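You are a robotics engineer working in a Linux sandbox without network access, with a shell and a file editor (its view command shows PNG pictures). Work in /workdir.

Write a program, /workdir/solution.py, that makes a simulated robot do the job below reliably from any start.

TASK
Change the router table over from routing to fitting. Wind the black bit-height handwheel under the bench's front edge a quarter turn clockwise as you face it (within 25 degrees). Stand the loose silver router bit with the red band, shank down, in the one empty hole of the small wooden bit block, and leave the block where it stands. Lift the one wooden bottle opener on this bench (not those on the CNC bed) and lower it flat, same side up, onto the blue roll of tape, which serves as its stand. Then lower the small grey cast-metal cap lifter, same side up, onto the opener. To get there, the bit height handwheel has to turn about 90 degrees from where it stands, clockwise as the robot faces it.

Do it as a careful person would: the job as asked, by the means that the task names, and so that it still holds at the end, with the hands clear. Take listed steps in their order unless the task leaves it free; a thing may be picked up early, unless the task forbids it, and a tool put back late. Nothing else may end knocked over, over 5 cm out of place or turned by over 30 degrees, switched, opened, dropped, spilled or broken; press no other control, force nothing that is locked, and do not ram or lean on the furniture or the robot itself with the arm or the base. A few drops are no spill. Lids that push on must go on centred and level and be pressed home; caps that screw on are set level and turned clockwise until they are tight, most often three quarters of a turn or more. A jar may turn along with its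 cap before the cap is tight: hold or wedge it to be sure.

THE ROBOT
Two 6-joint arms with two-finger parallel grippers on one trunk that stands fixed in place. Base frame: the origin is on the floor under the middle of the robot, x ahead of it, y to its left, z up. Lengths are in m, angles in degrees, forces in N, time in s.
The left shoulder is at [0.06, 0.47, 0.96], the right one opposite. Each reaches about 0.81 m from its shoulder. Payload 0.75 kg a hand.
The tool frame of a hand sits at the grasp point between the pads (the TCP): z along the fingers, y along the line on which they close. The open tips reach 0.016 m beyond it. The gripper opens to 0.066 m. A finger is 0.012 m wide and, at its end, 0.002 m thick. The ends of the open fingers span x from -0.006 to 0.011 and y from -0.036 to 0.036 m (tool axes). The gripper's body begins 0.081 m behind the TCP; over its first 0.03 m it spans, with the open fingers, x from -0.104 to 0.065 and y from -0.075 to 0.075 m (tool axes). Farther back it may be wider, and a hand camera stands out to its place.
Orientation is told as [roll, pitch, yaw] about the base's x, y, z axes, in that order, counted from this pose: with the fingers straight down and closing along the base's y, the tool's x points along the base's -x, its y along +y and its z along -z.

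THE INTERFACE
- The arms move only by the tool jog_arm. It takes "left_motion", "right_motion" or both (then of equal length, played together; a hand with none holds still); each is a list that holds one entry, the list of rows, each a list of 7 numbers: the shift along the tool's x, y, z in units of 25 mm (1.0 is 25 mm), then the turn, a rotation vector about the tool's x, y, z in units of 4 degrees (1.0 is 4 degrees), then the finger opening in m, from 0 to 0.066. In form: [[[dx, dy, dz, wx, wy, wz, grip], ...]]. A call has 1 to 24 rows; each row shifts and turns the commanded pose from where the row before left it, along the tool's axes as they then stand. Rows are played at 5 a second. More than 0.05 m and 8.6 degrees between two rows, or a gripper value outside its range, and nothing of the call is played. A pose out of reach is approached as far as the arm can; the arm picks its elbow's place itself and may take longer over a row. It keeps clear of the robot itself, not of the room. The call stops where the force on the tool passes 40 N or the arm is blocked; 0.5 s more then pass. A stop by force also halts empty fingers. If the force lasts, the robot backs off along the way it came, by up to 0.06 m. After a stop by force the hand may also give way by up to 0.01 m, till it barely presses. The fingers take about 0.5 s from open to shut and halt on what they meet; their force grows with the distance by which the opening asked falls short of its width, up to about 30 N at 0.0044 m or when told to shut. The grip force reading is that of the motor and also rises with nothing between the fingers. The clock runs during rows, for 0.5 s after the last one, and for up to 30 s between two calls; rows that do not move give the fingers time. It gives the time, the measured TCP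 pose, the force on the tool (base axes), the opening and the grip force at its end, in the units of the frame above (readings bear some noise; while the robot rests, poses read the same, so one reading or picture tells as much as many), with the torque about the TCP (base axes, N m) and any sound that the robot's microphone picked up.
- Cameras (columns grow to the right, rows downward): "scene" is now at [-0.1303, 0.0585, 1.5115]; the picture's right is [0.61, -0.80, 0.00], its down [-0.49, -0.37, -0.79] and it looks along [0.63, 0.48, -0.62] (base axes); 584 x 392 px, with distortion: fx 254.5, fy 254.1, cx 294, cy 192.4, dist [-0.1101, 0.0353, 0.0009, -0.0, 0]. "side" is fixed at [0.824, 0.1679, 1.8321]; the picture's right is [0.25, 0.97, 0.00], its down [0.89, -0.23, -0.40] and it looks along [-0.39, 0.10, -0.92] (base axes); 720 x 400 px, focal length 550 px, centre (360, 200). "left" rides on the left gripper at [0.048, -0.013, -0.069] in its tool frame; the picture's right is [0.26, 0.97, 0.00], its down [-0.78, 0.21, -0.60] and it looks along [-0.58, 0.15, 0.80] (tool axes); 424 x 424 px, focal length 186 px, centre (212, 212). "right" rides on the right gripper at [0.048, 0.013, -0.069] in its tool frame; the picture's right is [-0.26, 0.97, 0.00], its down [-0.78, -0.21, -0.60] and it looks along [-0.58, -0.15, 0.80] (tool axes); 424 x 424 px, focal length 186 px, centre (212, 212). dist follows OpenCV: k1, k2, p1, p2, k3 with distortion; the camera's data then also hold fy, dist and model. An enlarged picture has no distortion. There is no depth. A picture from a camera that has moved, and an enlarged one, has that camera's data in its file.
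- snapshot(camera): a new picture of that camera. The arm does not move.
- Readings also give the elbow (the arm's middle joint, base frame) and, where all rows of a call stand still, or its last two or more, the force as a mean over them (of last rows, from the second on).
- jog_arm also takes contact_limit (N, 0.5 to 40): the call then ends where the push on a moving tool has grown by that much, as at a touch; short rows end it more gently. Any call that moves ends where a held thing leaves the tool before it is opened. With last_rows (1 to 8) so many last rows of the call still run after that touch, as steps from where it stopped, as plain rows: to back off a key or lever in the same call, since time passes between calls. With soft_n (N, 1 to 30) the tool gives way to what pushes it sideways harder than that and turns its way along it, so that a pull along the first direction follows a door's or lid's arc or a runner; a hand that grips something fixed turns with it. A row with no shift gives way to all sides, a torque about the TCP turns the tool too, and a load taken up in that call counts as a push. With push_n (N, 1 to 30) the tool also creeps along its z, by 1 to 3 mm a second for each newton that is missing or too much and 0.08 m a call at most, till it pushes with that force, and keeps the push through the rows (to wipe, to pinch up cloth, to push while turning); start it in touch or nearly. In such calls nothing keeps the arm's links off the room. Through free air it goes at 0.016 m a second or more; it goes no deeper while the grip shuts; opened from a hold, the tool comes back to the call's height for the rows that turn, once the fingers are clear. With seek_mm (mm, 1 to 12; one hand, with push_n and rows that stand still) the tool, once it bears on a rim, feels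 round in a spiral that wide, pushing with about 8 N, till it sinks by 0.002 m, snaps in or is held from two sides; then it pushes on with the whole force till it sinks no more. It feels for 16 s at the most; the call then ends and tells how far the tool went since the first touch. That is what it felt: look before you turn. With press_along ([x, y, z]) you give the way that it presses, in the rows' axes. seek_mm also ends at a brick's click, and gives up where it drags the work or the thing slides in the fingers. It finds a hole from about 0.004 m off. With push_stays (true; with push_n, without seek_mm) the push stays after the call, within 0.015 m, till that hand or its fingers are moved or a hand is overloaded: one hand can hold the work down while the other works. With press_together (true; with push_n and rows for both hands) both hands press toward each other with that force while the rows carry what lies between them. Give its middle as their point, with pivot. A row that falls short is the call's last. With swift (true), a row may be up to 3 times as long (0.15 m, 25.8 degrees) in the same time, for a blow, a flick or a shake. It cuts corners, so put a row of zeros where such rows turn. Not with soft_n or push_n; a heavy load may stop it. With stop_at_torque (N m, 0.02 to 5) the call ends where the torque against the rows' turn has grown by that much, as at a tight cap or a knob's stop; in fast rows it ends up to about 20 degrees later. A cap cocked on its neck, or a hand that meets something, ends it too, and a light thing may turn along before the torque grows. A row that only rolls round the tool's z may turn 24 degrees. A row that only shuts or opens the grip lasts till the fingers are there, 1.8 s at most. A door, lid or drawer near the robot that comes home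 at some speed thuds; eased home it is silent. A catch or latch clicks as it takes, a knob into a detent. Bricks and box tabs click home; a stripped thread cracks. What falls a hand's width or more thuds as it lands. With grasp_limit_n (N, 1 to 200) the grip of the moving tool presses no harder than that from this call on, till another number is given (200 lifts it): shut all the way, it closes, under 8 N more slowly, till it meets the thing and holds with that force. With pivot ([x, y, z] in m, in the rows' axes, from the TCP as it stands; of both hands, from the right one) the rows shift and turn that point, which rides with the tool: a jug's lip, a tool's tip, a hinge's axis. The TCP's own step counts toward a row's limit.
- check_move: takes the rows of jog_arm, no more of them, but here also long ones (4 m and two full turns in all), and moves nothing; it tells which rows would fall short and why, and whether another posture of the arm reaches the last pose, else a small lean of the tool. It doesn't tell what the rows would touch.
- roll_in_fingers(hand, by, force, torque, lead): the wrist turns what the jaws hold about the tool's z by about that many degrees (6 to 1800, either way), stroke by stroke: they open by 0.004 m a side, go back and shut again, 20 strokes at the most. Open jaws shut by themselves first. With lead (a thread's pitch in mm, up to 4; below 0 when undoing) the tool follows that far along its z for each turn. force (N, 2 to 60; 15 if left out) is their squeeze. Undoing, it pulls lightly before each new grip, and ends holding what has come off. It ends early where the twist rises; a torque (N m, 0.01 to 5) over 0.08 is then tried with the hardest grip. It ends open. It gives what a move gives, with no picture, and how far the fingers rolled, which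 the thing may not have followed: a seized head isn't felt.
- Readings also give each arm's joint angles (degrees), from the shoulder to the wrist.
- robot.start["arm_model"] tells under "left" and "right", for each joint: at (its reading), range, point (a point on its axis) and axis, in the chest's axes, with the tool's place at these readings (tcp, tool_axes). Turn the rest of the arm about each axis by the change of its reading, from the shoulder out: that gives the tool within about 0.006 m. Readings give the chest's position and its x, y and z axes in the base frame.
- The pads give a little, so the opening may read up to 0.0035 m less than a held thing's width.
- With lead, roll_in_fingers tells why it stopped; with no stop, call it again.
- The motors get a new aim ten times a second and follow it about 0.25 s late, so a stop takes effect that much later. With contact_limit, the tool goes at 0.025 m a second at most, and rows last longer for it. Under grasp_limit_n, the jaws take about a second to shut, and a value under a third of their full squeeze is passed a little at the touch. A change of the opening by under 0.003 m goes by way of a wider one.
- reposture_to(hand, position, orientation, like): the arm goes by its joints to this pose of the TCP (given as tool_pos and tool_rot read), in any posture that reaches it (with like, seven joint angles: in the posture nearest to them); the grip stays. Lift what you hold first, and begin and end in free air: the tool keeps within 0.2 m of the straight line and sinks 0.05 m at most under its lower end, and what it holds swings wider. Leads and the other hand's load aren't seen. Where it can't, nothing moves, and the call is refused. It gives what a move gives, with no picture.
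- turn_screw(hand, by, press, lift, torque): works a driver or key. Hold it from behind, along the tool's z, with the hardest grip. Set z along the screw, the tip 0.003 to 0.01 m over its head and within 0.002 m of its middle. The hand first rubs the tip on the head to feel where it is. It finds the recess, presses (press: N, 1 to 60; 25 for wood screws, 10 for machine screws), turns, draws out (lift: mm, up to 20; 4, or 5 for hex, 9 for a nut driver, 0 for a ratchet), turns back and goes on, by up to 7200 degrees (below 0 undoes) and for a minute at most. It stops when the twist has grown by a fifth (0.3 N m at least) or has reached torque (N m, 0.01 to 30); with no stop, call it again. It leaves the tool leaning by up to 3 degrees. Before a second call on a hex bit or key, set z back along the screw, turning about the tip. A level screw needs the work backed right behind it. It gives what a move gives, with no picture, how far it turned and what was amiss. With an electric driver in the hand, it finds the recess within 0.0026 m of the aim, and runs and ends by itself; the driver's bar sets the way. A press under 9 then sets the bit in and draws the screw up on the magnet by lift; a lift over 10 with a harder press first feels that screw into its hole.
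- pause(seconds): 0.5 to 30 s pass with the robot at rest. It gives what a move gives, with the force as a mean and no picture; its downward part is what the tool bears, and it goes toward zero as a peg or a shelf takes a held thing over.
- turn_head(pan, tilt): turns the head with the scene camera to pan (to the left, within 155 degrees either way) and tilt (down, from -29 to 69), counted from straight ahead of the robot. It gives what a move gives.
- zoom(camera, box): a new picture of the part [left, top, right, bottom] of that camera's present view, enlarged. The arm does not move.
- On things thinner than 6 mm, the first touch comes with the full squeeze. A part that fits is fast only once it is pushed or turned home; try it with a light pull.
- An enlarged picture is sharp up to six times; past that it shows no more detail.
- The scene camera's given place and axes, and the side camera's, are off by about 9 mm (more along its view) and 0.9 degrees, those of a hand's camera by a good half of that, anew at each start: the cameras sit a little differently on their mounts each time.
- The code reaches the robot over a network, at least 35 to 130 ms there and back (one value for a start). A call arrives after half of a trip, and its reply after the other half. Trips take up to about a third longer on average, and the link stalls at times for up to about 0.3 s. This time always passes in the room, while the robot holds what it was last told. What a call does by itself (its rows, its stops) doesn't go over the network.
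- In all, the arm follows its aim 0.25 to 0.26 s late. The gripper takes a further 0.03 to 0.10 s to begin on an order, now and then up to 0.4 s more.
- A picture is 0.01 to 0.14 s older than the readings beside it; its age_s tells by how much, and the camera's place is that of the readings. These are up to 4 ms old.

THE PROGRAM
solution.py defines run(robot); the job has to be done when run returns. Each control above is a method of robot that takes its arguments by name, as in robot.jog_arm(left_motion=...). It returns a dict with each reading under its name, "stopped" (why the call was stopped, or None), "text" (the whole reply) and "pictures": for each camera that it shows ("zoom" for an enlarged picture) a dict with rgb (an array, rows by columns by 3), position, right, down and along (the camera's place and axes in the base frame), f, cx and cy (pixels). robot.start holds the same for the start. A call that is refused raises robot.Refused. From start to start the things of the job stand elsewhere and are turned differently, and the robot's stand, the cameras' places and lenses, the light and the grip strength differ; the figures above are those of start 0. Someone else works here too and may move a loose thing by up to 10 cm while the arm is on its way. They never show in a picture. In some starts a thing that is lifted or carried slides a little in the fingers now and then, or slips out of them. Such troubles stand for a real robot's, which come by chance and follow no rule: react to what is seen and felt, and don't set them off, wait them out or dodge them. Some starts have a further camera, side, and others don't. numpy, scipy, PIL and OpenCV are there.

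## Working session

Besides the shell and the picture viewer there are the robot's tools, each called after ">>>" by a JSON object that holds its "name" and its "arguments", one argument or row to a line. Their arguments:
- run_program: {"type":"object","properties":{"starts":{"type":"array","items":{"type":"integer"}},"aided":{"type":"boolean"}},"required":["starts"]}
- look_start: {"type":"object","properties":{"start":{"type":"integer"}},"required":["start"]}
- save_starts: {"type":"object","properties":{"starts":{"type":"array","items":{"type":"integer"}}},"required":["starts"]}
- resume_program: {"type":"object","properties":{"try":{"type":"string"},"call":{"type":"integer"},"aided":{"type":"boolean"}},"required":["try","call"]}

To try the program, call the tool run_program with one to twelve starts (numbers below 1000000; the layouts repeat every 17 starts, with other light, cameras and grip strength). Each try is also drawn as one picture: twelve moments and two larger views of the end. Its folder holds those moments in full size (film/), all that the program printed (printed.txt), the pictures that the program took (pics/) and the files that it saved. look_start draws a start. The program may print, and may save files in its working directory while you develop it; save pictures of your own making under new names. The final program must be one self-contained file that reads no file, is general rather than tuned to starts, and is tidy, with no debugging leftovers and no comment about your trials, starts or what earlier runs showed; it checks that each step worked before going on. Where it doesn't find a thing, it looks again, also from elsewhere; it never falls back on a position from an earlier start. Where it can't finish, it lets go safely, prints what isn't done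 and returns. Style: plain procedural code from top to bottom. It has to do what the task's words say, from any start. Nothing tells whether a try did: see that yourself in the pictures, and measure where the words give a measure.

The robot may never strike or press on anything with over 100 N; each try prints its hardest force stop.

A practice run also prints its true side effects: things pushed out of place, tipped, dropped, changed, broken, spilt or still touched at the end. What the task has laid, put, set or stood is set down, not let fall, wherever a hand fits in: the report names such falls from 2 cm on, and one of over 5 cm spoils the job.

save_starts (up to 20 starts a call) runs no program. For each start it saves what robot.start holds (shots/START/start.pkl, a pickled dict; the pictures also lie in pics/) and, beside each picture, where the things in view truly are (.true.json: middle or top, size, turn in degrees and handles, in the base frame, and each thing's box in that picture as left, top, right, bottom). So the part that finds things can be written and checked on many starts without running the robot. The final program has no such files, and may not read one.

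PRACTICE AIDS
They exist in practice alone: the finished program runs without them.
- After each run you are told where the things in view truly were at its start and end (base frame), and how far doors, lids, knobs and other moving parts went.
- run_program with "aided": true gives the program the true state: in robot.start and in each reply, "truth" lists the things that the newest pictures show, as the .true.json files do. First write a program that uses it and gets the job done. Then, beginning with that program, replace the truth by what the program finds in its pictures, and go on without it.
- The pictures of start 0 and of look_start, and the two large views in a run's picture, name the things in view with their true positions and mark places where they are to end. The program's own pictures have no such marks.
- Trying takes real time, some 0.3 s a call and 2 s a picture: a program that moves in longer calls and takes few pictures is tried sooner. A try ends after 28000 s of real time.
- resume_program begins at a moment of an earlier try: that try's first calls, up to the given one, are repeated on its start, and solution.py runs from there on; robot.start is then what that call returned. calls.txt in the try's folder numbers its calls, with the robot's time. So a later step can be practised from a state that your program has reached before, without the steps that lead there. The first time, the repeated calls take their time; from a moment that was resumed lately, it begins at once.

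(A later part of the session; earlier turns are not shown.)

>>> {"name": "run_program", "arguments": {
  "starts": [6802,6808,6811,6812,6815,6816,6801,6800,6803,6805,6807,6813]
}}

```text
start 6802: the program ran to its end; ended at 376 s after 299 calls; force stops 0; side effects: none; picture: runs/041_start6802/film.png
truly, at the start (base frame, m): bit height handwheel middle [0.425, -0.31, 0.749], turned to -0.0 degrees (shut 0.0, open 360.0); straight bit middle [0.522, -0.007, 0.834], turned 90.0 degrees; fourth bit hole top [0.57, -0.126, 0.838], turned 0.0 degrees; rounded bottle opener middle [0.486, 0.281, 0.839], turned 85.0 degrees; masking tape middle [0.641, 0.19, 0.842], turned 3.0 degrees; cast cap lifter middle [0.517, 0.082, 0.841], turned 169.0 degrees; v-groove bit middle [0.57, -0.078, 0.869], turned 0.0 degrees; ball-nose bit middle [0.57, -0.102, 0.871], turned 0.0 degrees; end mill middle [0.57, -0.054, 0.871], turned 0.0 degrees; bit block middle [0.57, -0.09, 0.845], turned -90.0 degrees
truly, at the end (base frame, m): bit height handwheel middle [0.425, -0.314, 0.745], turned to 90.7 degrees (shut 0.0, open 360.0); straight bit middle [0.571, -0.126, 0.87], turned 113.0 degrees; fourth bit hole top [0.571, -0.126, 0.838], turned 1.0 degrees; rounded bottle opener middle [0.643, 0.19, 0.864], turned -5.0 degrees; masking tape middle [0.641, 0.19, 0.842], turned 3.0 degrees; cast cap lifter middle [0.644, 0.19, 0.885], turned 172.0 degrees
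truly, parts that move: bit height handwheel turns from 0 (shut) to 360 (open) degrees: -0 at the start, -0 to 90.7 on the way, 90.7 at the end; infeed featherboard knob turns from 0 (shut) to 180 (open) degrees: 0 at the start, 0 to 0 on the way, 0 at the end; round-over bit turns from 0 (shut) to 360 (open) degrees: 0 at the start, 0 to 0 on the way, 0 at the end; infeed featherboard slides from 0 (shut) to 22 (open) mm: 0 at the start, 0 to 0 on the way, 0 at the end; router switch turns from 0 (shut) to 30 (open) degrees: -0 at the start, -0 to -0 on the way, -0 at the end; router fence slides from 0 (shut) to 113 (open) mm: 0 at the start, 0 to 0 on the way, 0 at the end; outfeed featherboard knob turns from 0 (shut) to 180 (open) degrees: 0 at the start, 0 to 0 on the way, 0 at the end; outfeed featherboard slides from 0 (shut) to 22 (open) mm: 0 at the start, 0 to 0 on the way, 0 at the end
The job is done.

start 6808: the program ran to its end; ended at 459 s after 307 calls; force stops 1, the hardest at 40 N; side effects: none; picture: runs/041_start6808/film.png
truly, at the start (base frame, m): bit height handwheel middle [0.425, -0.21, 0.749], turned to -0.0 degrees (shut 0.0, open 360.0); straight bit middle [0.522, 0.092, 0.834], turned 90.0 degrees; fourth bit hole top [0.57, -0.026, 0.838], turned 0.0 degrees; rounded bottle opener middle [0.526, 0.472, 0.839], turned -178.0 degrees; masking tape middle [0.641, 0.295, 0.842], turned -90.0 degrees; cast cap lifter middle [0.539, 0.16, 0.841], turned -98.0 degrees; ball-nose bit middle [0.57, -0.002, 0.871], turned 0.0 degrees; v-groove bit middle [0.57, 0.022, 0.869], turned 0.0 degrees; end mill middle [0.57, 0.046, 0.871], turned 0.0 degrees; bit block middle [0.57, 0.01, 0.845], turned -90.0 degrees
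truly, at the end (base frame, m): bit height handwheel middle [0.425, -0.214, 0.745], turned to 87.4 degrees (shut 0.0, open 360.0); straight bit middle [0.57, -0.026, 0.87], turned 93.0 degrees; fourth bit hole top [0.571, -0.026, 0.838], turned 0.0 degrees; rounded bottle opener middle [0.644, 0.292, 0.864], turned -65.0 degrees; masking tape middle [0.641, 0.295, 0.842], turned -90.0 degrees; cast cap lifter middle [0.643, 0.292, 0.885], turned -58.0 degrees
truly, parts that move: bit height handwheel turns from 0 (shut) to 360 (open) degrees: -0 at the start, -0 to 87.4 on the way, 87.4 at the end; router switch turns from 0 (shut) to 30 (open) degrees: -0 at the start, -0 to -0 on the way, -0 at the end; infeed featherboard knob turns from 0 (shut) to 180 (open) degrees: 0 at the start, 0 to 0 on the way, 0 at the end; sander switch slides from 0 (shut) to 14 (open) mm: 0 at the start, 0 to 0 on the way, 0 at the end; infeed featherboard slides from 0 (shut) to 22 (open) mm: 0 at the start, 0 to 0 on the way, 0 at the end; round-over bit turns from 0 (shut) to 360 (open) degrees: 0 at the start, 0 to 0 on the way, 0 at the end; guide bearing turns from 0 (shut) to 360 (open) degrees: 0 at the start, 0 to 0 on the way, 0 at the end; outfeed featherboard knob turns from 0 (shut) to 180 (open) degrees: 0 at the start, 0 to 0 on the way, 0 at the end
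The job is done.

start 6811: the program ran to its end; ended at 384 s after 262 calls; force stops 0; side effects: none; picture: runs/041_start6811/film.png
truly, at the start (base frame, m): bit height handwheel middle [0.525, -0.01, 0.749], turned to -0.0 degrees (shut 0.0, open 360.0); straight bit middle [0.622, 0.293, 0.834], turned 90.0 degrees; fourth bit hole top [0.67, 0.174, 0.838], turned 0.0 degrees; rounded bottle opener middle [0.564, 0.569, 0.839], turned 89.0 degrees; masking tape middle [0.737, 0.564, 0.842], turned 10.0 degrees; cast cap lifter middle [0.645, 0.365, 0.841], turned -160.0 degrees
truly, at the end (base frame, m): bit height handwheel middle [0.525, -0.014, 0.745], turned to 95.3 degrees (shut 0.0, open 360.0); straight bit middle [0.67, 0.174, 0.87], turned 38.0 degrees; fourth bit hole top [0.67, 0.174, 0.838], turned 0.0 degrees; rounded bottle opener middle [0.739, 0.563, 0.864], turned 39.0 degrees; masking tape middle [0.737, 0.564, 0.842], turned 10.0 degrees; cast cap lifter middle [0.74, 0.564, 0.885], turned -159.0 degrees
truly, parts that move: bit height handwheel turns from 0 (shut) to 360 (open) degrees: -0 at the start, -0 to 95.3 on the way, 95.3 at the end; outfeed featherboard knob turns from 0 (shut) to 180 (open) degrees: 0 at the start, 0 to 0 on the way, 0 at the end; round-over bit turns from 0 (shut) to 360 (open) degrees: 0 at the start, 0 to 0 on the way, 0 at the end; outfeed featherboard slides from 0 (shut) to 22 (open) mm: 0 at the start, 0 to 0 on the way, 0 at the end; infeed featherboard knob turns from 0 (shut) to 180 (open) degrees: 0 at the start, 0 to 0 on the way, 0 at the end; router fence slides from 0 (shut) to 113 (open) mm: 0 at the start, 0 to 0 on the way, 0 at the end; infeed featherboard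 slides from 0 (shut) to 22 (open) mm: 0 at the start, 0 to 0 on the way, 0 at the end; guide bearing turns from 0 (shut) to 360 (open) degrees: 0 at the start, 0 to 0 on the way, 0 at the end
The job is done.

start 6812: the program ran to its end; ended at 332 s after 250 calls; force stops 0; side effects: none; picture: runs/041_start6812/film.png
truly, at the start (base frame, m): bit height handwheel middle [0.425, -0.31, 0.749], turned to -0.0 degrees (shut 0.0, open 360.0); straight bit middle [0.522, -0.007, 0.834], turned 90.0 degrees; fourth bit hole top [0.57, -0.126, 0.838], turned 0.0 degrees; rounded bottle opener middle [0.5, 0.26, 0.839], turned -90.0 degrees; masking tape middle [0.641, 0.195, 0.842], turned -90.0 degrees; cast cap lifter middle [0.613, 0.052, 0.841], turned -3.0 degrees; v-groove bit middle [0.57, -0.078, 0.869], turned 0.0 degrees; ball-nose bit middle [0.57, -0.102, 0.871], turned 0.0 degrees; end mill middle [0.57, -0.054, 0.871], turned 0.0 degrees; bit block middle [0.57, -0.09, 0.845], turned -90.0 degrees
truly, at the end (base frame, m): bit height handwheel middle [0.425, -0.314, 0.745], turned to 90.7 degrees (shut 0.0, open 360.0); straight bit middle [0.569, -0.127, 0.87], turned 112.0 degrees; fourth bit hole top [0.569, -0.126, 0.838], turned 0.0 degrees; rounded bottle opener middle [0.643, 0.194, 0.864], turned -20.0 degrees; masking tape middle [0.641, 0.195, 0.842], turned -90.0 degrees; cast cap lifter middle [0.643, 0.192, 0.885], turned 6.0 degrees
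truly, parts that move: bit height handwheel turns from 0 (shut) to 360 (open) degrees: -0 at the start, -0 to 90.7 on the way, 90.7 at the end; infeed featherboard knob turns from 0 (shut) to 180 (open) degrees: 0 at the start, 0 to 0 on the way, 0 at the end; router switch turns from 0 (shut) to 30 (open) degrees: -0 at the start, -0 to -0 on the way, -0 at the end; guide bearing turns from 0 (shut) to 360 (open) degrees: 0 at the start, 0 to 0 on the way, 0 at the end; infeed featherboard slides from 0 (shut) to 22 (open) mm: 0 at the start, 0 to 0 on the way, 0 at the end; round-over bit turns from 0 (shut) to 360 (open) degrees: 0 at the start, 0 to 0 on the way, 0 at the end; router fence slides from 0 (shut) to 113 (open) mm: 0 at the start, 0 to 0 on the way, 0 at the end; outfeed featherboard knob turns from 0 (shut) to 180 (open) degrees: 0 at the start, 0 to 0 on the way, 0 at the end
The job is done.

start 6815: the program ran to its end; ended at 345 s after 267 calls; force stops 0; side effects: none; picture: runs/041_start6815/film.png
truly, at the start (base frame, m): bit height handwheel middle [0.425, -0.21, 0.749], turned to -0.0 degrees (shut 0.0, open 360.0); straight bit middle [0.522, 0.092, 0.834], turned 90.0 degrees; fourth bit hole top [0.57, -0.026, 0.838], turned 0.0 degrees; rounded bottle opener middle [0.5, 0.36, 0.839], turned -90.0 degrees; masking tape middle [0.659, 0.325, 0.842], turned -83.0 degrees; cast cap lifter middle [0.552, 0.161, 0.841], turned 94.0 degrees; ball-nose bit middle [0.57, -0.002, 0.871], turned 0.0 degrees; v-groove bit middle [0.57, 0.022, 0.869], turned 0.0 degrees; end mill middle [0.57, 0.046, 0.871], turned 0.0 degrees; bit block middle [0.57, 0.01, 0.845], turned -90.0 degrees
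truly, at the end (base frame, m): bit height handwheel middle [0.425, -0.214, 0.745], turned to 92.6 degrees (shut 0.0, open 360.0); straight bit middle [0.57, -0.027, 0.87], turned 92.0 degrees; fourth bit hole top [0.57, -0.027, 0.838], turned 0.0 degrees; rounded bottle opener middle [0.658, 0.322, 0.864], turned -61.0 degrees; masking tape middle [0.659, 0.325, 0.842], turned -83.0 degrees; cast cap lifter middle [0.657, 0.321, 0.885], turned 113.0 degrees
truly, parts that move: bit height handwheel turns from 0 (shut) to 360 (open) degrees: -0 at the start, -0 to 92.6 on the way, 92.6 at the end; router switch turns from 0 (shut) to 30 (open) degrees: -0 at the start, -0 to -0 on the way, -0 at the end; infeed featherboard knob turns from 0 (shut) to 180 (open) degrees: 0 at the start, 0 to 0 on the way, 0 at the end; infeed featherboard slides from 0 (shut) to 22 (open) mm: 0 at the start, 0 to 0 on the way, 0 at the end; round-over bit turns from 0 (shut) to 360 (open) degrees: 0 at the start, 0 to 0 on the way, 0 at the end; sander switch slides from 0 (shut) to 14 (open) mm: 0 at the start, 0 to 0 on the way, 0 at the end; infeed fence knob turns from 0 (shut) to 180 (open) degrees: 0 at the start, 0 to 0 on the way, 0 at the end; guide bearing turns from 0 (shut) to 360 (open) degrees: 0 at the start, 0 to 0 on the way, 0 at the end
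The job is done.

start 6816: the program ran to its end; ended at 315 s after 248 calls; force stops 0; side effects: none; picture: runs/041_start6816/film.png
truly, at the start (base frame, m): bit height handwheel middle [0.275, -0.26, 0.749], turned to -0.0 degrees (shut 0.0, open 360.0); straight bit middle [0.372, 0.043, 0.834], turned 90.0 degrees; fourth bit hole top [0.42, -0.076, 0.838], turned 0.0 degrees; rounded bottle opener middle [0.35, 0.31, 0.839], turned -90.0 degrees; masking tape middle [0.491, 0.245, 0.842], turned -90.0 degrees; cast cap lifter middle [0.375, 0.114, 0.841], turned 179.0 degrees; ball-nose bit middle [0.42, -0.052, 0.871], turned 0.0 degrees; v-groove bit middle [0.42, -0.028, 0.869], turned 0.0 degrees; end mill middle [0.42, -0.004, 0.871], turned 0.0 degrees; bit block middle [0.42, -0.04, 0.845], turned -90.0 degrees; round-over bit middle [0.675, -0.02, 0.826], turned to 0.0 degrees (shut 0.0, open 360.0); infeed featherboard knob middle [0.766, -0.17, 0.918], turned to 0.0 degrees (shut 0.0, open 180.0)
truly, at the end (base frame, m): bit height handwheel middle [0.275, -0.264, 0.745], turned to 86.6 degrees (shut 0.0, open 360.0); straight bit middle [0.42, -0.077, 0.87], turned 111.0 degrees; fourth bit hole top [0.419, -0.077, 0.838], turned 0.0 degrees; rounded bottle opener middle [0.493, 0.243, 0.864], turned -61.0 degrees; masking tape middle [0.491, 0.245, 0.842], turned -90.0 degrees; cast cap lifter middle [0.495, 0.24, 0.885], turned 179.0 degrees
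truly, parts that move: bit height handwheel turns from 0 (shut) to 360 (open) degrees: -0 at the start, -0 to 86.6 on the way, 86.6 at the end; round-over bit turns from 0 (shut) to 360 (open) degrees: 0 at the start, 0 to 0 on the way, 0 at the end; infeed featherboard knob turns from 0 (shut) to 180 (open) degrees: 0 at the start, 0 to 0 on the way, 0 at the end; infeed featherboard slides from 0 (shut) to 22 (open) mm: 0 at the start, 0 to 0 on the way, 0 at the end; router switch turns from 0 (shut) to 30 (open) degrees: -0 at the start, -0 to -0 on the way, -0 at the end; sander switch slides from 0 (shut) to 14 (open) mm: 0 at the start, 0 to 0 on the way, 0 at the end; router fence slides from 0 (shut) to 113 (open) mm: 0 at the start, 0 to 0 on the way, 0 at the end; sander pad turns from 0 (shut) to 360 (open) degrees: -0 at the start, -0 to -0 on the way, -0 at the end
The job is done.

start 6801: the program ran to its end; ended at 359 s after 265 calls; force stops 0; side effects: none; picture: runs/041_start6801/film.png
truly, at the start (base frame, m): bit height handwheel middle [0.475, -0.16, 0.749], turned to -0.0 degrees (shut 0.0, open 360.0); straight bit middle [0.572, 0.143, 0.834], turned 90.0 degrees; fourth bit hole top [0.62, 0.024, 0.838], turned 0.0 degrees; rounded bottle opener middle [0.55, 0.41, 0.839], turned -90.0 degrees; masking tape middle [0.691, 0.345, 0.842], turned -90.0 degrees; cast cap lifter middle [0.669, 0.175, 0.841], turned -30.0 degrees; ball-nose bit middle [0.62, 0.048, 0.871], turned 0.0 degrees; v-groove bit middle [0.62, 0.072, 0.869], turned 0.0 degrees; end mill middle [0.62, 0.096, 0.871], turned 0.0 degrees; bit block middle [0.62, 0.06, 0.845], turned -90.0 degrees
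truly, at the end (base frame, m): bit height handwheel middle [0.475, -0.164, 0.745], turned to 85.5 degrees (shut 0.0, open 360.0); straight bit middle [0.618, 0.024, 0.87], turned 47.0 degrees; fourth bit hole top [0.618, 0.024, 0.838], turned -1.0 degrees; rounded bottle opener middle [0.693, 0.343, 0.864], turned -31.0 degrees; masking tape middle [0.691, 0.345, 0.842], turned -90.0 degrees; cast cap lifter middle [0.695, 0.342, 0.885], turned -31.0 degrees
truly, parts that move: bit height handwheel turns from 0 (shut) to 360 (open) degrees: -0 at the start, -0 to 85.5 on the way, 85.5 at the end; router switch turns from 0 (shut) to 30 (open) degrees: -0 at the start, -0 to -0 on the way, -0 at the end; infeed featherboard knob turns from 0 (shut) to 180 (open) degrees: 0 at the start, 0 to 0 on the way, 0 at the end; sander pad turns from 0 (shut) to 360 (open) degrees: -0 at the start, -0 to -0 on the way, -0 at the end; infeed featherboard slides from 0 (shut) to 22 (open) mm: 0 at the start, 0 to 0 on the way, 0 at the end; round-over bit turns from 0 (shut) to 360 (open) degrees: 0 at the start, 0 to 0 on the way, 0 at the end; guide bearing turns from 0 (shut) to 360 (open) degrees: 0 at the start, 0 to 0 on the way, 0 at the end; outfeed featherboard knob turns from 0 (shut) to 180 (open) degrees: 0 at the start, 0 to 0 on the way, 0 at the end
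The job is done.

start 6800: the program ran to its end; ended at 372 s after 248 calls; force stops 0; side effects: none; picture: runs/041_start6800/film.png
truly, at the start (base frame, m): bit height handwheel middle [0.475, 0.04, 0.749], turned to -0.0 degrees (shut 0.0, open 360.0); straight bit middle [0.572, 0.343, 0.834], turned 90.0 degrees; fourth bit hole top [0.62, 0.224, 0.838], turned 0.0 degrees; rounded bottle opener middle [0.55, 0.61, 0.839], turned -90.0 degrees; masking tape middle [0.691, 0.545, 0.842], turned -90.0 degrees; cast cap lifter middle [0.583, 0.406, 0.841], turned 103.0 degrees; end mill middle [0.62, 0.296, 0.871], turned 0.0 degrees; v-groove bit middle [0.62, 0.272, 0.869], turned 0.0 degrees; ball-nose bit middle [0.62, 0.248, 0.871], turned 0.0 degrees; bit block middle [0.62, 0.26, 0.845], turned -90.0 degrees
truly, at the end (base frame, m): bit height handwheel middle [0.475, 0.036, 0.745], turned to 96.1 degrees (shut 0.0, open 360.0); straight bit middle [0.62, 0.224, 0.87], turned 67.0 degrees; fourth bit hole top [0.619, 0.224, 0.838], turned 0.0 degrees; rounded bottle opener middle [0.691, 0.546, 0.864], turned -61.0 degrees; masking tape middle [0.694, 0.545, 0.842], turned -90.0 degrees; cast cap lifter middle [0.691, 0.544, 0.885], turned 143.0 degrees
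truly, parts that move: bit height handwheel turns from 0 (shut) to 360 (open) degrees: -0 at the start, -0 to 96.1 on the way, 96.1 at the end; guide bearing turns from 0 (shut) to 360 (open) degrees: 0 at the start, 0 to 0 on the way, 0 at the end; round-over bit turns from 0 (shut) to 360 (open) degrees: 0 at the start, 0 to 0 on the way, 0 at the end; outfeed featherboard knob turns from 0 (shut) to 180 (open) degrees: 0 at the start, 0 to 0 on the way, 0 at the end; outfeed featherboard slides from 0 (shut) to 22 (open) mm: 0 at the start, 0 to 0 on the way, 0 at the end; router fence slides from 0 (shut) to 113 (open) mm: 0 at the start, 0 to 0 on the way, 0 at the end; infeed featherboard knob turns from 0 (shut) to 180 (open) degrees: 0 at the start, 0 to 0 on the way, 0 at the end; infeed featherboard slides from 0 (shut) to 22 (open) mm: 0 at the start, 0 to 0 on the way, 0 at the end
The job is done.

start 6803: the program ran to its end; ended at 364 s after 256 calls; force stops 0; side effects: none; picture: runs/041_start6803/film.png
truly, at the start (base frame, m): bit height handwheel middle [0.325, -0.31, 0.749], turned to -0.0 degrees (shut 0.0, open 360.0); straight bit middle [0.422, -0.007, 0.834], turned 90.0 degrees; fourth bit hole top [0.47, -0.126, 0.838], turned 0.0 degrees; rounded bottle opener middle [0.4, 0.26, 0.839], turned -90.0 degrees; masking tape middle [0.56, 0.295, 0.842], turned 101.0 degrees; cast cap lifter middle [0.472, 0.062, 0.841], turned -110.0 degrees; ball-nose bit middle [0.47, -0.102, 0.871], turned 0.0 degrees; v-groove bit middle [0.47, -0.078, 0.869], turned 0.0 degrees; end mill middle [0.47, -0.054, 0.871], turned 0.0 degrees; bit block middle [0.47, -0.09, 0.845], turned -90.0 degrees
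truly, at the end (base frame, m): bit height handwheel middle [0.325, -0.314, 0.745], turned to 92.2 degrees (shut 0.0, open 360.0); straight bit middle [0.468, -0.127, 0.87], turned 111.0 degrees; fourth bit hole top [0.469, -0.127, 0.838], turned -1.0 degrees; rounded bottle opener middle [0.561, 0.295, 0.864], turned -90.0 degrees; masking tape middle [0.56, 0.295, 0.842], turned 101.0 degrees; cast cap lifter middle [0.561, 0.295, 0.885], turned -100.0 degrees
truly, parts that move: bit height handwheel turns from 0 (shut) to 360 (open) degrees: -0 at the start, -0 to 92.2 on the way, 92.2 at the end; infeed featherboard knob turns from 0 (shut) to 180 (open) degrees: 0 at the start, 0 to 0 on the way, 0 at the end; round-over bit turns from 0 (shut) to 360 (open) degrees: 0 at the start, 0 to 0 on the way, 0 at the end; infeed featherboard slides from 0 (shut) to 22 (open) mm: 0 at the start, 0 to 0 on the way, 0 at the end; router switch turns from 0 (shut) to 30 (open) degrees: -0 at the start, -0 to -0 on the way, -0 at the end; sander switch slides from 0 (shut) to 14 (open) mm: 0 at the start, 0 to 0 on the way, 0 at the end; router fence slides from 0 (shut) to 113 (open) mm: 0 at the start, 0 to 0 on the way, 0 at the end; outfeed featherboard knob turns from 0 (shut) to 180 (open) degrees: 0 at the start, 0 to 0 on the way, 0 at the end
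The job is done.

start 6805: the program ran to its end; ended at 295 s after 234 calls; force stops 0; side effects: none; picture: runs/041_start6805/film.png
truly, at the start (base frame, m): bit height handwheel middle [0.325, -0.31, 0.749], turned to -0.0 degrees (shut 0.0, open 360.0); straight bit middle [0.422, -0.007, 0.834], turned 90.0 degrees; fourth bit hole top [0.47, -0.126, 0.838], turned 0.0 degrees; rounded bottle opener middle [0.381, 0.306, 0.839], turned -90.0 degrees; masking tape middle [0.558, 0.22, 0.842], turned 171.0 degrees; cast cap lifter middle [0.376, 0.059, 0.841], turned 176.0 degrees; v-groove bit middle [0.47, -0.078, 0.869], turned 0.0 degrees; ball-nose bit middle [0.47, -0.102, 0.871], turned 0.0 degrees; end mill middle [0.47, -0.054, 0.871], turned 0.0 degrees; bit block middle [0.47, -0.09, 0.845], turned -90.0 degrees; round-over bit middle [0.725, -0.07, 0.826], turned to 0.0 degrees (shut 0.0, open 360.0)
truly, at the end (base frame, m): bit height handwheel middle [0.325, -0.314, 0.745], turned to 90.3 degrees (shut 0.0, open 360.0); straight bit middle [0.469, -0.126, 0.87], turned 112.0 degrees; fourth bit hole top [0.469, -0.126, 0.838], turned -1.0 degrees; rounded bottle opener middle [0.557, 0.22, 0.864], turned -90.0 degrees; masking tape middle [0.558, 0.22, 0.842], turned 171.0 degrees; cast cap lifter middle [0.557, 0.22, 0.885], turned 177.0 degrees
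truly, parts that move: bit height handwheel turns from 0 (shut) to 360 (open) degrees: -0 at the start, -0 to 90.3 on the way, 90.3 at the end; round-over bit turns from 0 (shut) to 360 (open) degrees: 0 at the start, 0 to 0 on the way, 0 at the end; infeed featherboard knob turns from 0 (shut) to 180 (open) degrees: 0 at the start, 0 to 0 on the way, 0 at the end; infeed featherboard slides from 0 (shut) to 22 (open) mm: 0 at the start, 0 to 0 on the way, 0 at the end; router switch turns from 0 (shut) to 30 (open) degrees: -0 at the start, -0 to -0 on the way, -0 at the end; sander switch slides from 0 (shut) to 14 (open) mm: 0 at the start, 0 to 0 on the way, 0 at the end; router fence slides from 0 (shut) to 113 (open) mm: 0 at the start, 0 to 0 on the way, 0 at the end; outfeed featherboard knob turns from 0 (shut) to 180 (open) degrees: 0 at the start, 0 to 0 on the way, 0 at the end
The job is done.

start 6807: the program ran to its end; ended at 339 s after 253 calls; force stops 0; side effects: none; picture: runs/041_start6807/film.png
truly, at the start (base frame, m): bit height handwheel middle [0.325, -0.21, 0.749], turned to -0.0 degrees (shut 0.0, open 360.0); straight bit middle [0.422, 0.093, 0.834], turned 90.0 degrees; fourth bit hole top [0.47, -0.026, 0.838], turned 0.0 degrees; rounded bottle opener middle [0.4, 0.36, 0.839], turned -90.0 degrees; masking tape middle [0.559, 0.342, 0.842], turned 9.0 degrees; cast cap lifter middle [0.54, 0.173, 0.841], turned -57.0 degrees; ball-nose bit middle [0.47, -0.002, 0.871], turned 0.0 degrees; v-groove bit middle [0.47, 0.022, 0.869], turned 0.0 degrees; end mill middle [0.47, 0.046, 0.871], turned 0.0 degrees; bit block middle [0.47, 0.01, 0.845], turned -90.0 degrees; round-over bit middle [0.725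, 0.03, 0.826], turned to 0.0 degrees (shut 0.0, open 360.0)
truly, at the end (base frame, m): bit height handwheel middle [0.325, -0.214, 0.745], turned to 90.8 degrees (shut 0.0, open 360.0); straight bit middle [0.471, -0.025, 0.87], turned 113.0 degrees; fourth bit hole top [0.471, -0.025, 0.838], turned 0.0 degrees; rounded bottle opener middle [0.56, 0.34, 0.864], turned -30.0 degrees; masking tape middle [0.559, 0.342, 0.842], turned 9.0 degrees; cast cap lifter middle [0.562, 0.341, 0.885], turned -56.0 degrees
truly, parts that move: bit height handwheel turns from 0 (shut) to 360 (open) degrees: -0 at the start, -0 to 90.8 on the way, 90.8 at the end; round-over bit turns from 0 (shut) to 360 (open) degrees: 0 at the start, 0 to 0 on the way, 0 at the end; infeed featherboard knob turns from 0 (shut) to 180 (open) degrees: 0 at the start, 0 to 0 on the way, 0 at the end; infeed featherboard slides from 0 (shut) to 22 (open) mm: 0 at the start, 0 to 0 on the way, 0 at the end; router switch turns from 0 (shut) to 30 (open) degrees: -0 at the start, -0 to -0 on the way, -0 at the end; sander switch slides from 0 (shut) to 14 (open) mm: 0 at the start, 0 to 0 on the way, 0 at the end; router fence slides from 0 (shut) to 113 (open) mm: 0 at the start, 0 to 0 on the way, 0 at the end; guide bearing turns from 0 (shut) to 360 (open) degrees: 0 at the start, 0 to 0 on the way, 0 at the end
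The job is done.

start 6813: the program ran to its end; ended at 394 s after 292 calls; force stops 0; side effects: none; picture: runs/041_start6813/film.png
truly, at the start (base frame, m): bit height handwheel middle [0.325, -0.51, 0.749], turned to -0.0 degrees (shut 0.0, open 360.0); straight bit middle [0.422, -0.207, 0.834], turned 90.0 degrees; fourth bit hole top [0.47, -0.326, 0.838], turned 0.0 degrees; rounded bottle opener middle [0.425, 0.187, 0.839], turned 179.0 degrees; masking tape middle [0.541, -0.005, 0.842], turned -90.0 degrees; cast cap lifter middle [0.516, -0.146, 0.841], turned -171.0 degrees; v-groove bit middle [0.47, -0.278, 0.869], turned 0.0 degrees; end mill middle [0.47, -0.254, 0.871], turned 0.0 degrees; ball-nose bit middle [0.47, -0.302, 0.871], turned 0.0 degrees; bit block middle [0.47, -0.29, 0.845], turned -90.0 degrees
truly, at the end (base frame, m): bit height handwheel middle [0.325, -0.514, 0.745], turned to 94.6 degrees (shut 0.0, open 360.0); straight bit middle [0.469, -0.326, 0.87], turned 112.0 degrees; fourth bit hole top [0.469, -0.326, 0.838], turned -1.0 degrees; rounded bottle opener middle [0.543, -0.006, 0.864], turned -42.0 degrees; masking tape middle [0.541, -0.005, 0.842], turned -90.0 degrees; cast cap lifter middle [0.543, -0.007, 0.885], turned -167.0 degrees
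truly, parts that move: bit height handwheel turns from 0 (shut) to 360 (open) degrees: -0 at the start, -0 to 94.6 on the way, 94.6 at the end; infeed featherboard knob turns from 0 (shut) to 180 (open) degrees: 0 at the start, 0 to 0 on the way, 0 at the end; round-over bit turns from 0 (shut) to 360 (open) degrees: 0 at the start, 0 to 0 on the way, 0 at the end; infeed featherboard slides from 0 (shut) to 22 (open) mm: 0 at the start, 0 to 0 on the way, 0 at the end; router switch turns from 0 (shut) to 30 (open) degrees: -0 at the start, -0 to -0 on the way, -0 at the end; router fence slides from 0 (shut) to 113 (open) mm: 0 at the start, 0 to 0 on the way, 0 at the end; outfeed featherboard knob turns from 0 (shut) to 180 (open) degrees: 0 at the start, 0 to 0 on the way, 0 at the end; outfeed featherboard slides from 0 (shut) to 22 (open) mm: 0 at the start, 0 to 0 on the way, 0 at the end
The job is done.
```

```bash
cd /workdir; python3 dev/dig.py '041*'; grep -h "white" runs/041*/log.txt | awk '{print $4}' | sort -n | head -8 | tr '\n' ' '; grep -n "STOP" -B6 -A6 runs/041_start6808/log.txt | cut -c1-330
```

```text
041_start6800 W bi~ g bi! g op! g tilt3/w50 li! g | tips 4 head 0.93 mount 0.87 wheel 1.00 badlooks 1/25
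041_start6801 W bi~ g bi! g op! g tilt4/w50 li! g | tips 6 head 0.94 mount 0.76 wheel 1.00 badlooks 0/24
041_start6802 W bi~ g bi! g tilt3/w8 op! op! g li! g | tips 10 head 0.95 mount 0.78 wheel 0.88 badlooks 0/22
041_start6803 W bi~ g bi! g tilt3/w8 op! g li! g | tips 7 head 0.95 mount 0.86 wheel 0.92 badlooks 0/27
041_start6805 W bi~ g bi! g tilt3/w8 op! g tilt3/w50 li! g | tips 3 head 0.94 mount 0.86 wheel 0.97 badlooks 0/23
041_start6807 W bi~ g bi! g tilt3/w8 op! g li! g | tips 5 head 0.94 mount 0.84 wheel 1.00 badlooks 0/23
041_start6808 W bi~ [FORCE@64] g bi! g tilt3/w8 op~ op~ g op! g li! g | tips 6 head 0.94 mount 0.80 wheel 1.00 badlooks 0/27
041_start6811 W bi~ g bi! g tilt3/w8 op! g [LOST@138] tilt0/w0 op! g li! g | tips 3 head 0.93 mount 0.85 wheel 0.97 badlooks 1/13
041_start6812 W bi~ g bi! g op! g li! g | tips 6 head 0.95 mount 0.81 wheel 0.99 badlooks 0/24
041_start6813 W bi~ g bi! g op~ g op! g li! g | tips 4 head 0.95 mount 0.76 wheel 1.00 badlooks 0/31
041_start6815 W bi~ g bi! g op! g li! g | tips 9 head 0.94 mount 0.76 wheel 1.00 badlooks 0/30
041_start6816 W bi~ g bi! g tilt3/w8 op! g li! g | tips 7 head 0.96 mount 0.84 wheel 0.97 badlooks 0/26
178 190 233 271 273 281 292 300 51-  59   92.9   look left 68 0.9804 [-14.5707  11.5149   0.9608] [1.437  0.0449 0.4021]
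52-  59   92.9   white 400
53-  61  103.3   legs 5 36.0264 [ 0.0727 -0.1654  0.9398  0.0577 -0.6675  0.0978] [-11.2, 7.4, -2.7]
54-  63  104.4   look left 245 0.9121 [-0.5824  0.2554 -0.4096] [ 0.0443 -0.074  -0.0221]
55-  63  104.4   white 439
56-  64  109.8 TEXT jog_arm ['stopped in row 23 (left hand): the force on the tool passed its limit at 40 N (the readings are from after the stop); the commanded pose is now the measured one']
57:  64  109.8 STOP [ 36.0594  44.6756  35.0831  -7.4819  94.2319 -21.6549] 0.0049 ["left joints allow a turn about the tool's z of: [150.0, -190.0]", 'stops so far: 1, the hardest at 40 N', 'stopped in row 23 (left hand): the force on the tool passed its limit at 40 N (the readings are from after the stop); the commanded pose i
58-  64  109.8   legs 7 35.1178 [ 12.616  -10.122   34.3098 -35.2054 -40.095   94.5512] [-24.2, 17.5, -10.3]
59-  67  123.7   legs 7 35.0831 [ 0.0749  1.0755  0.0801  0.4157  0.1741 -0.5023] [1.0, 0.0, 1.1]
60-  69  127.5   move left [-0.3066  0.0624  0.0622] miss [-0.4872  0.8482 -1.998 ] [0. 0. 0.]
61-  71  128.5   look left 74 1.0 [-1.6887 -0.7885 -0.5256] [-0.3328  0.198  -0.3899]
62-  72  128.5   refine bit 0.8841 32.8 [-0.0521  1.0146] 5.0 0
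63-  72  128.5   match bit 0.98 1.0 [ 0.899   0.0256 -0.8818] [ 0.0064 -0.0835 -0.4263]
```

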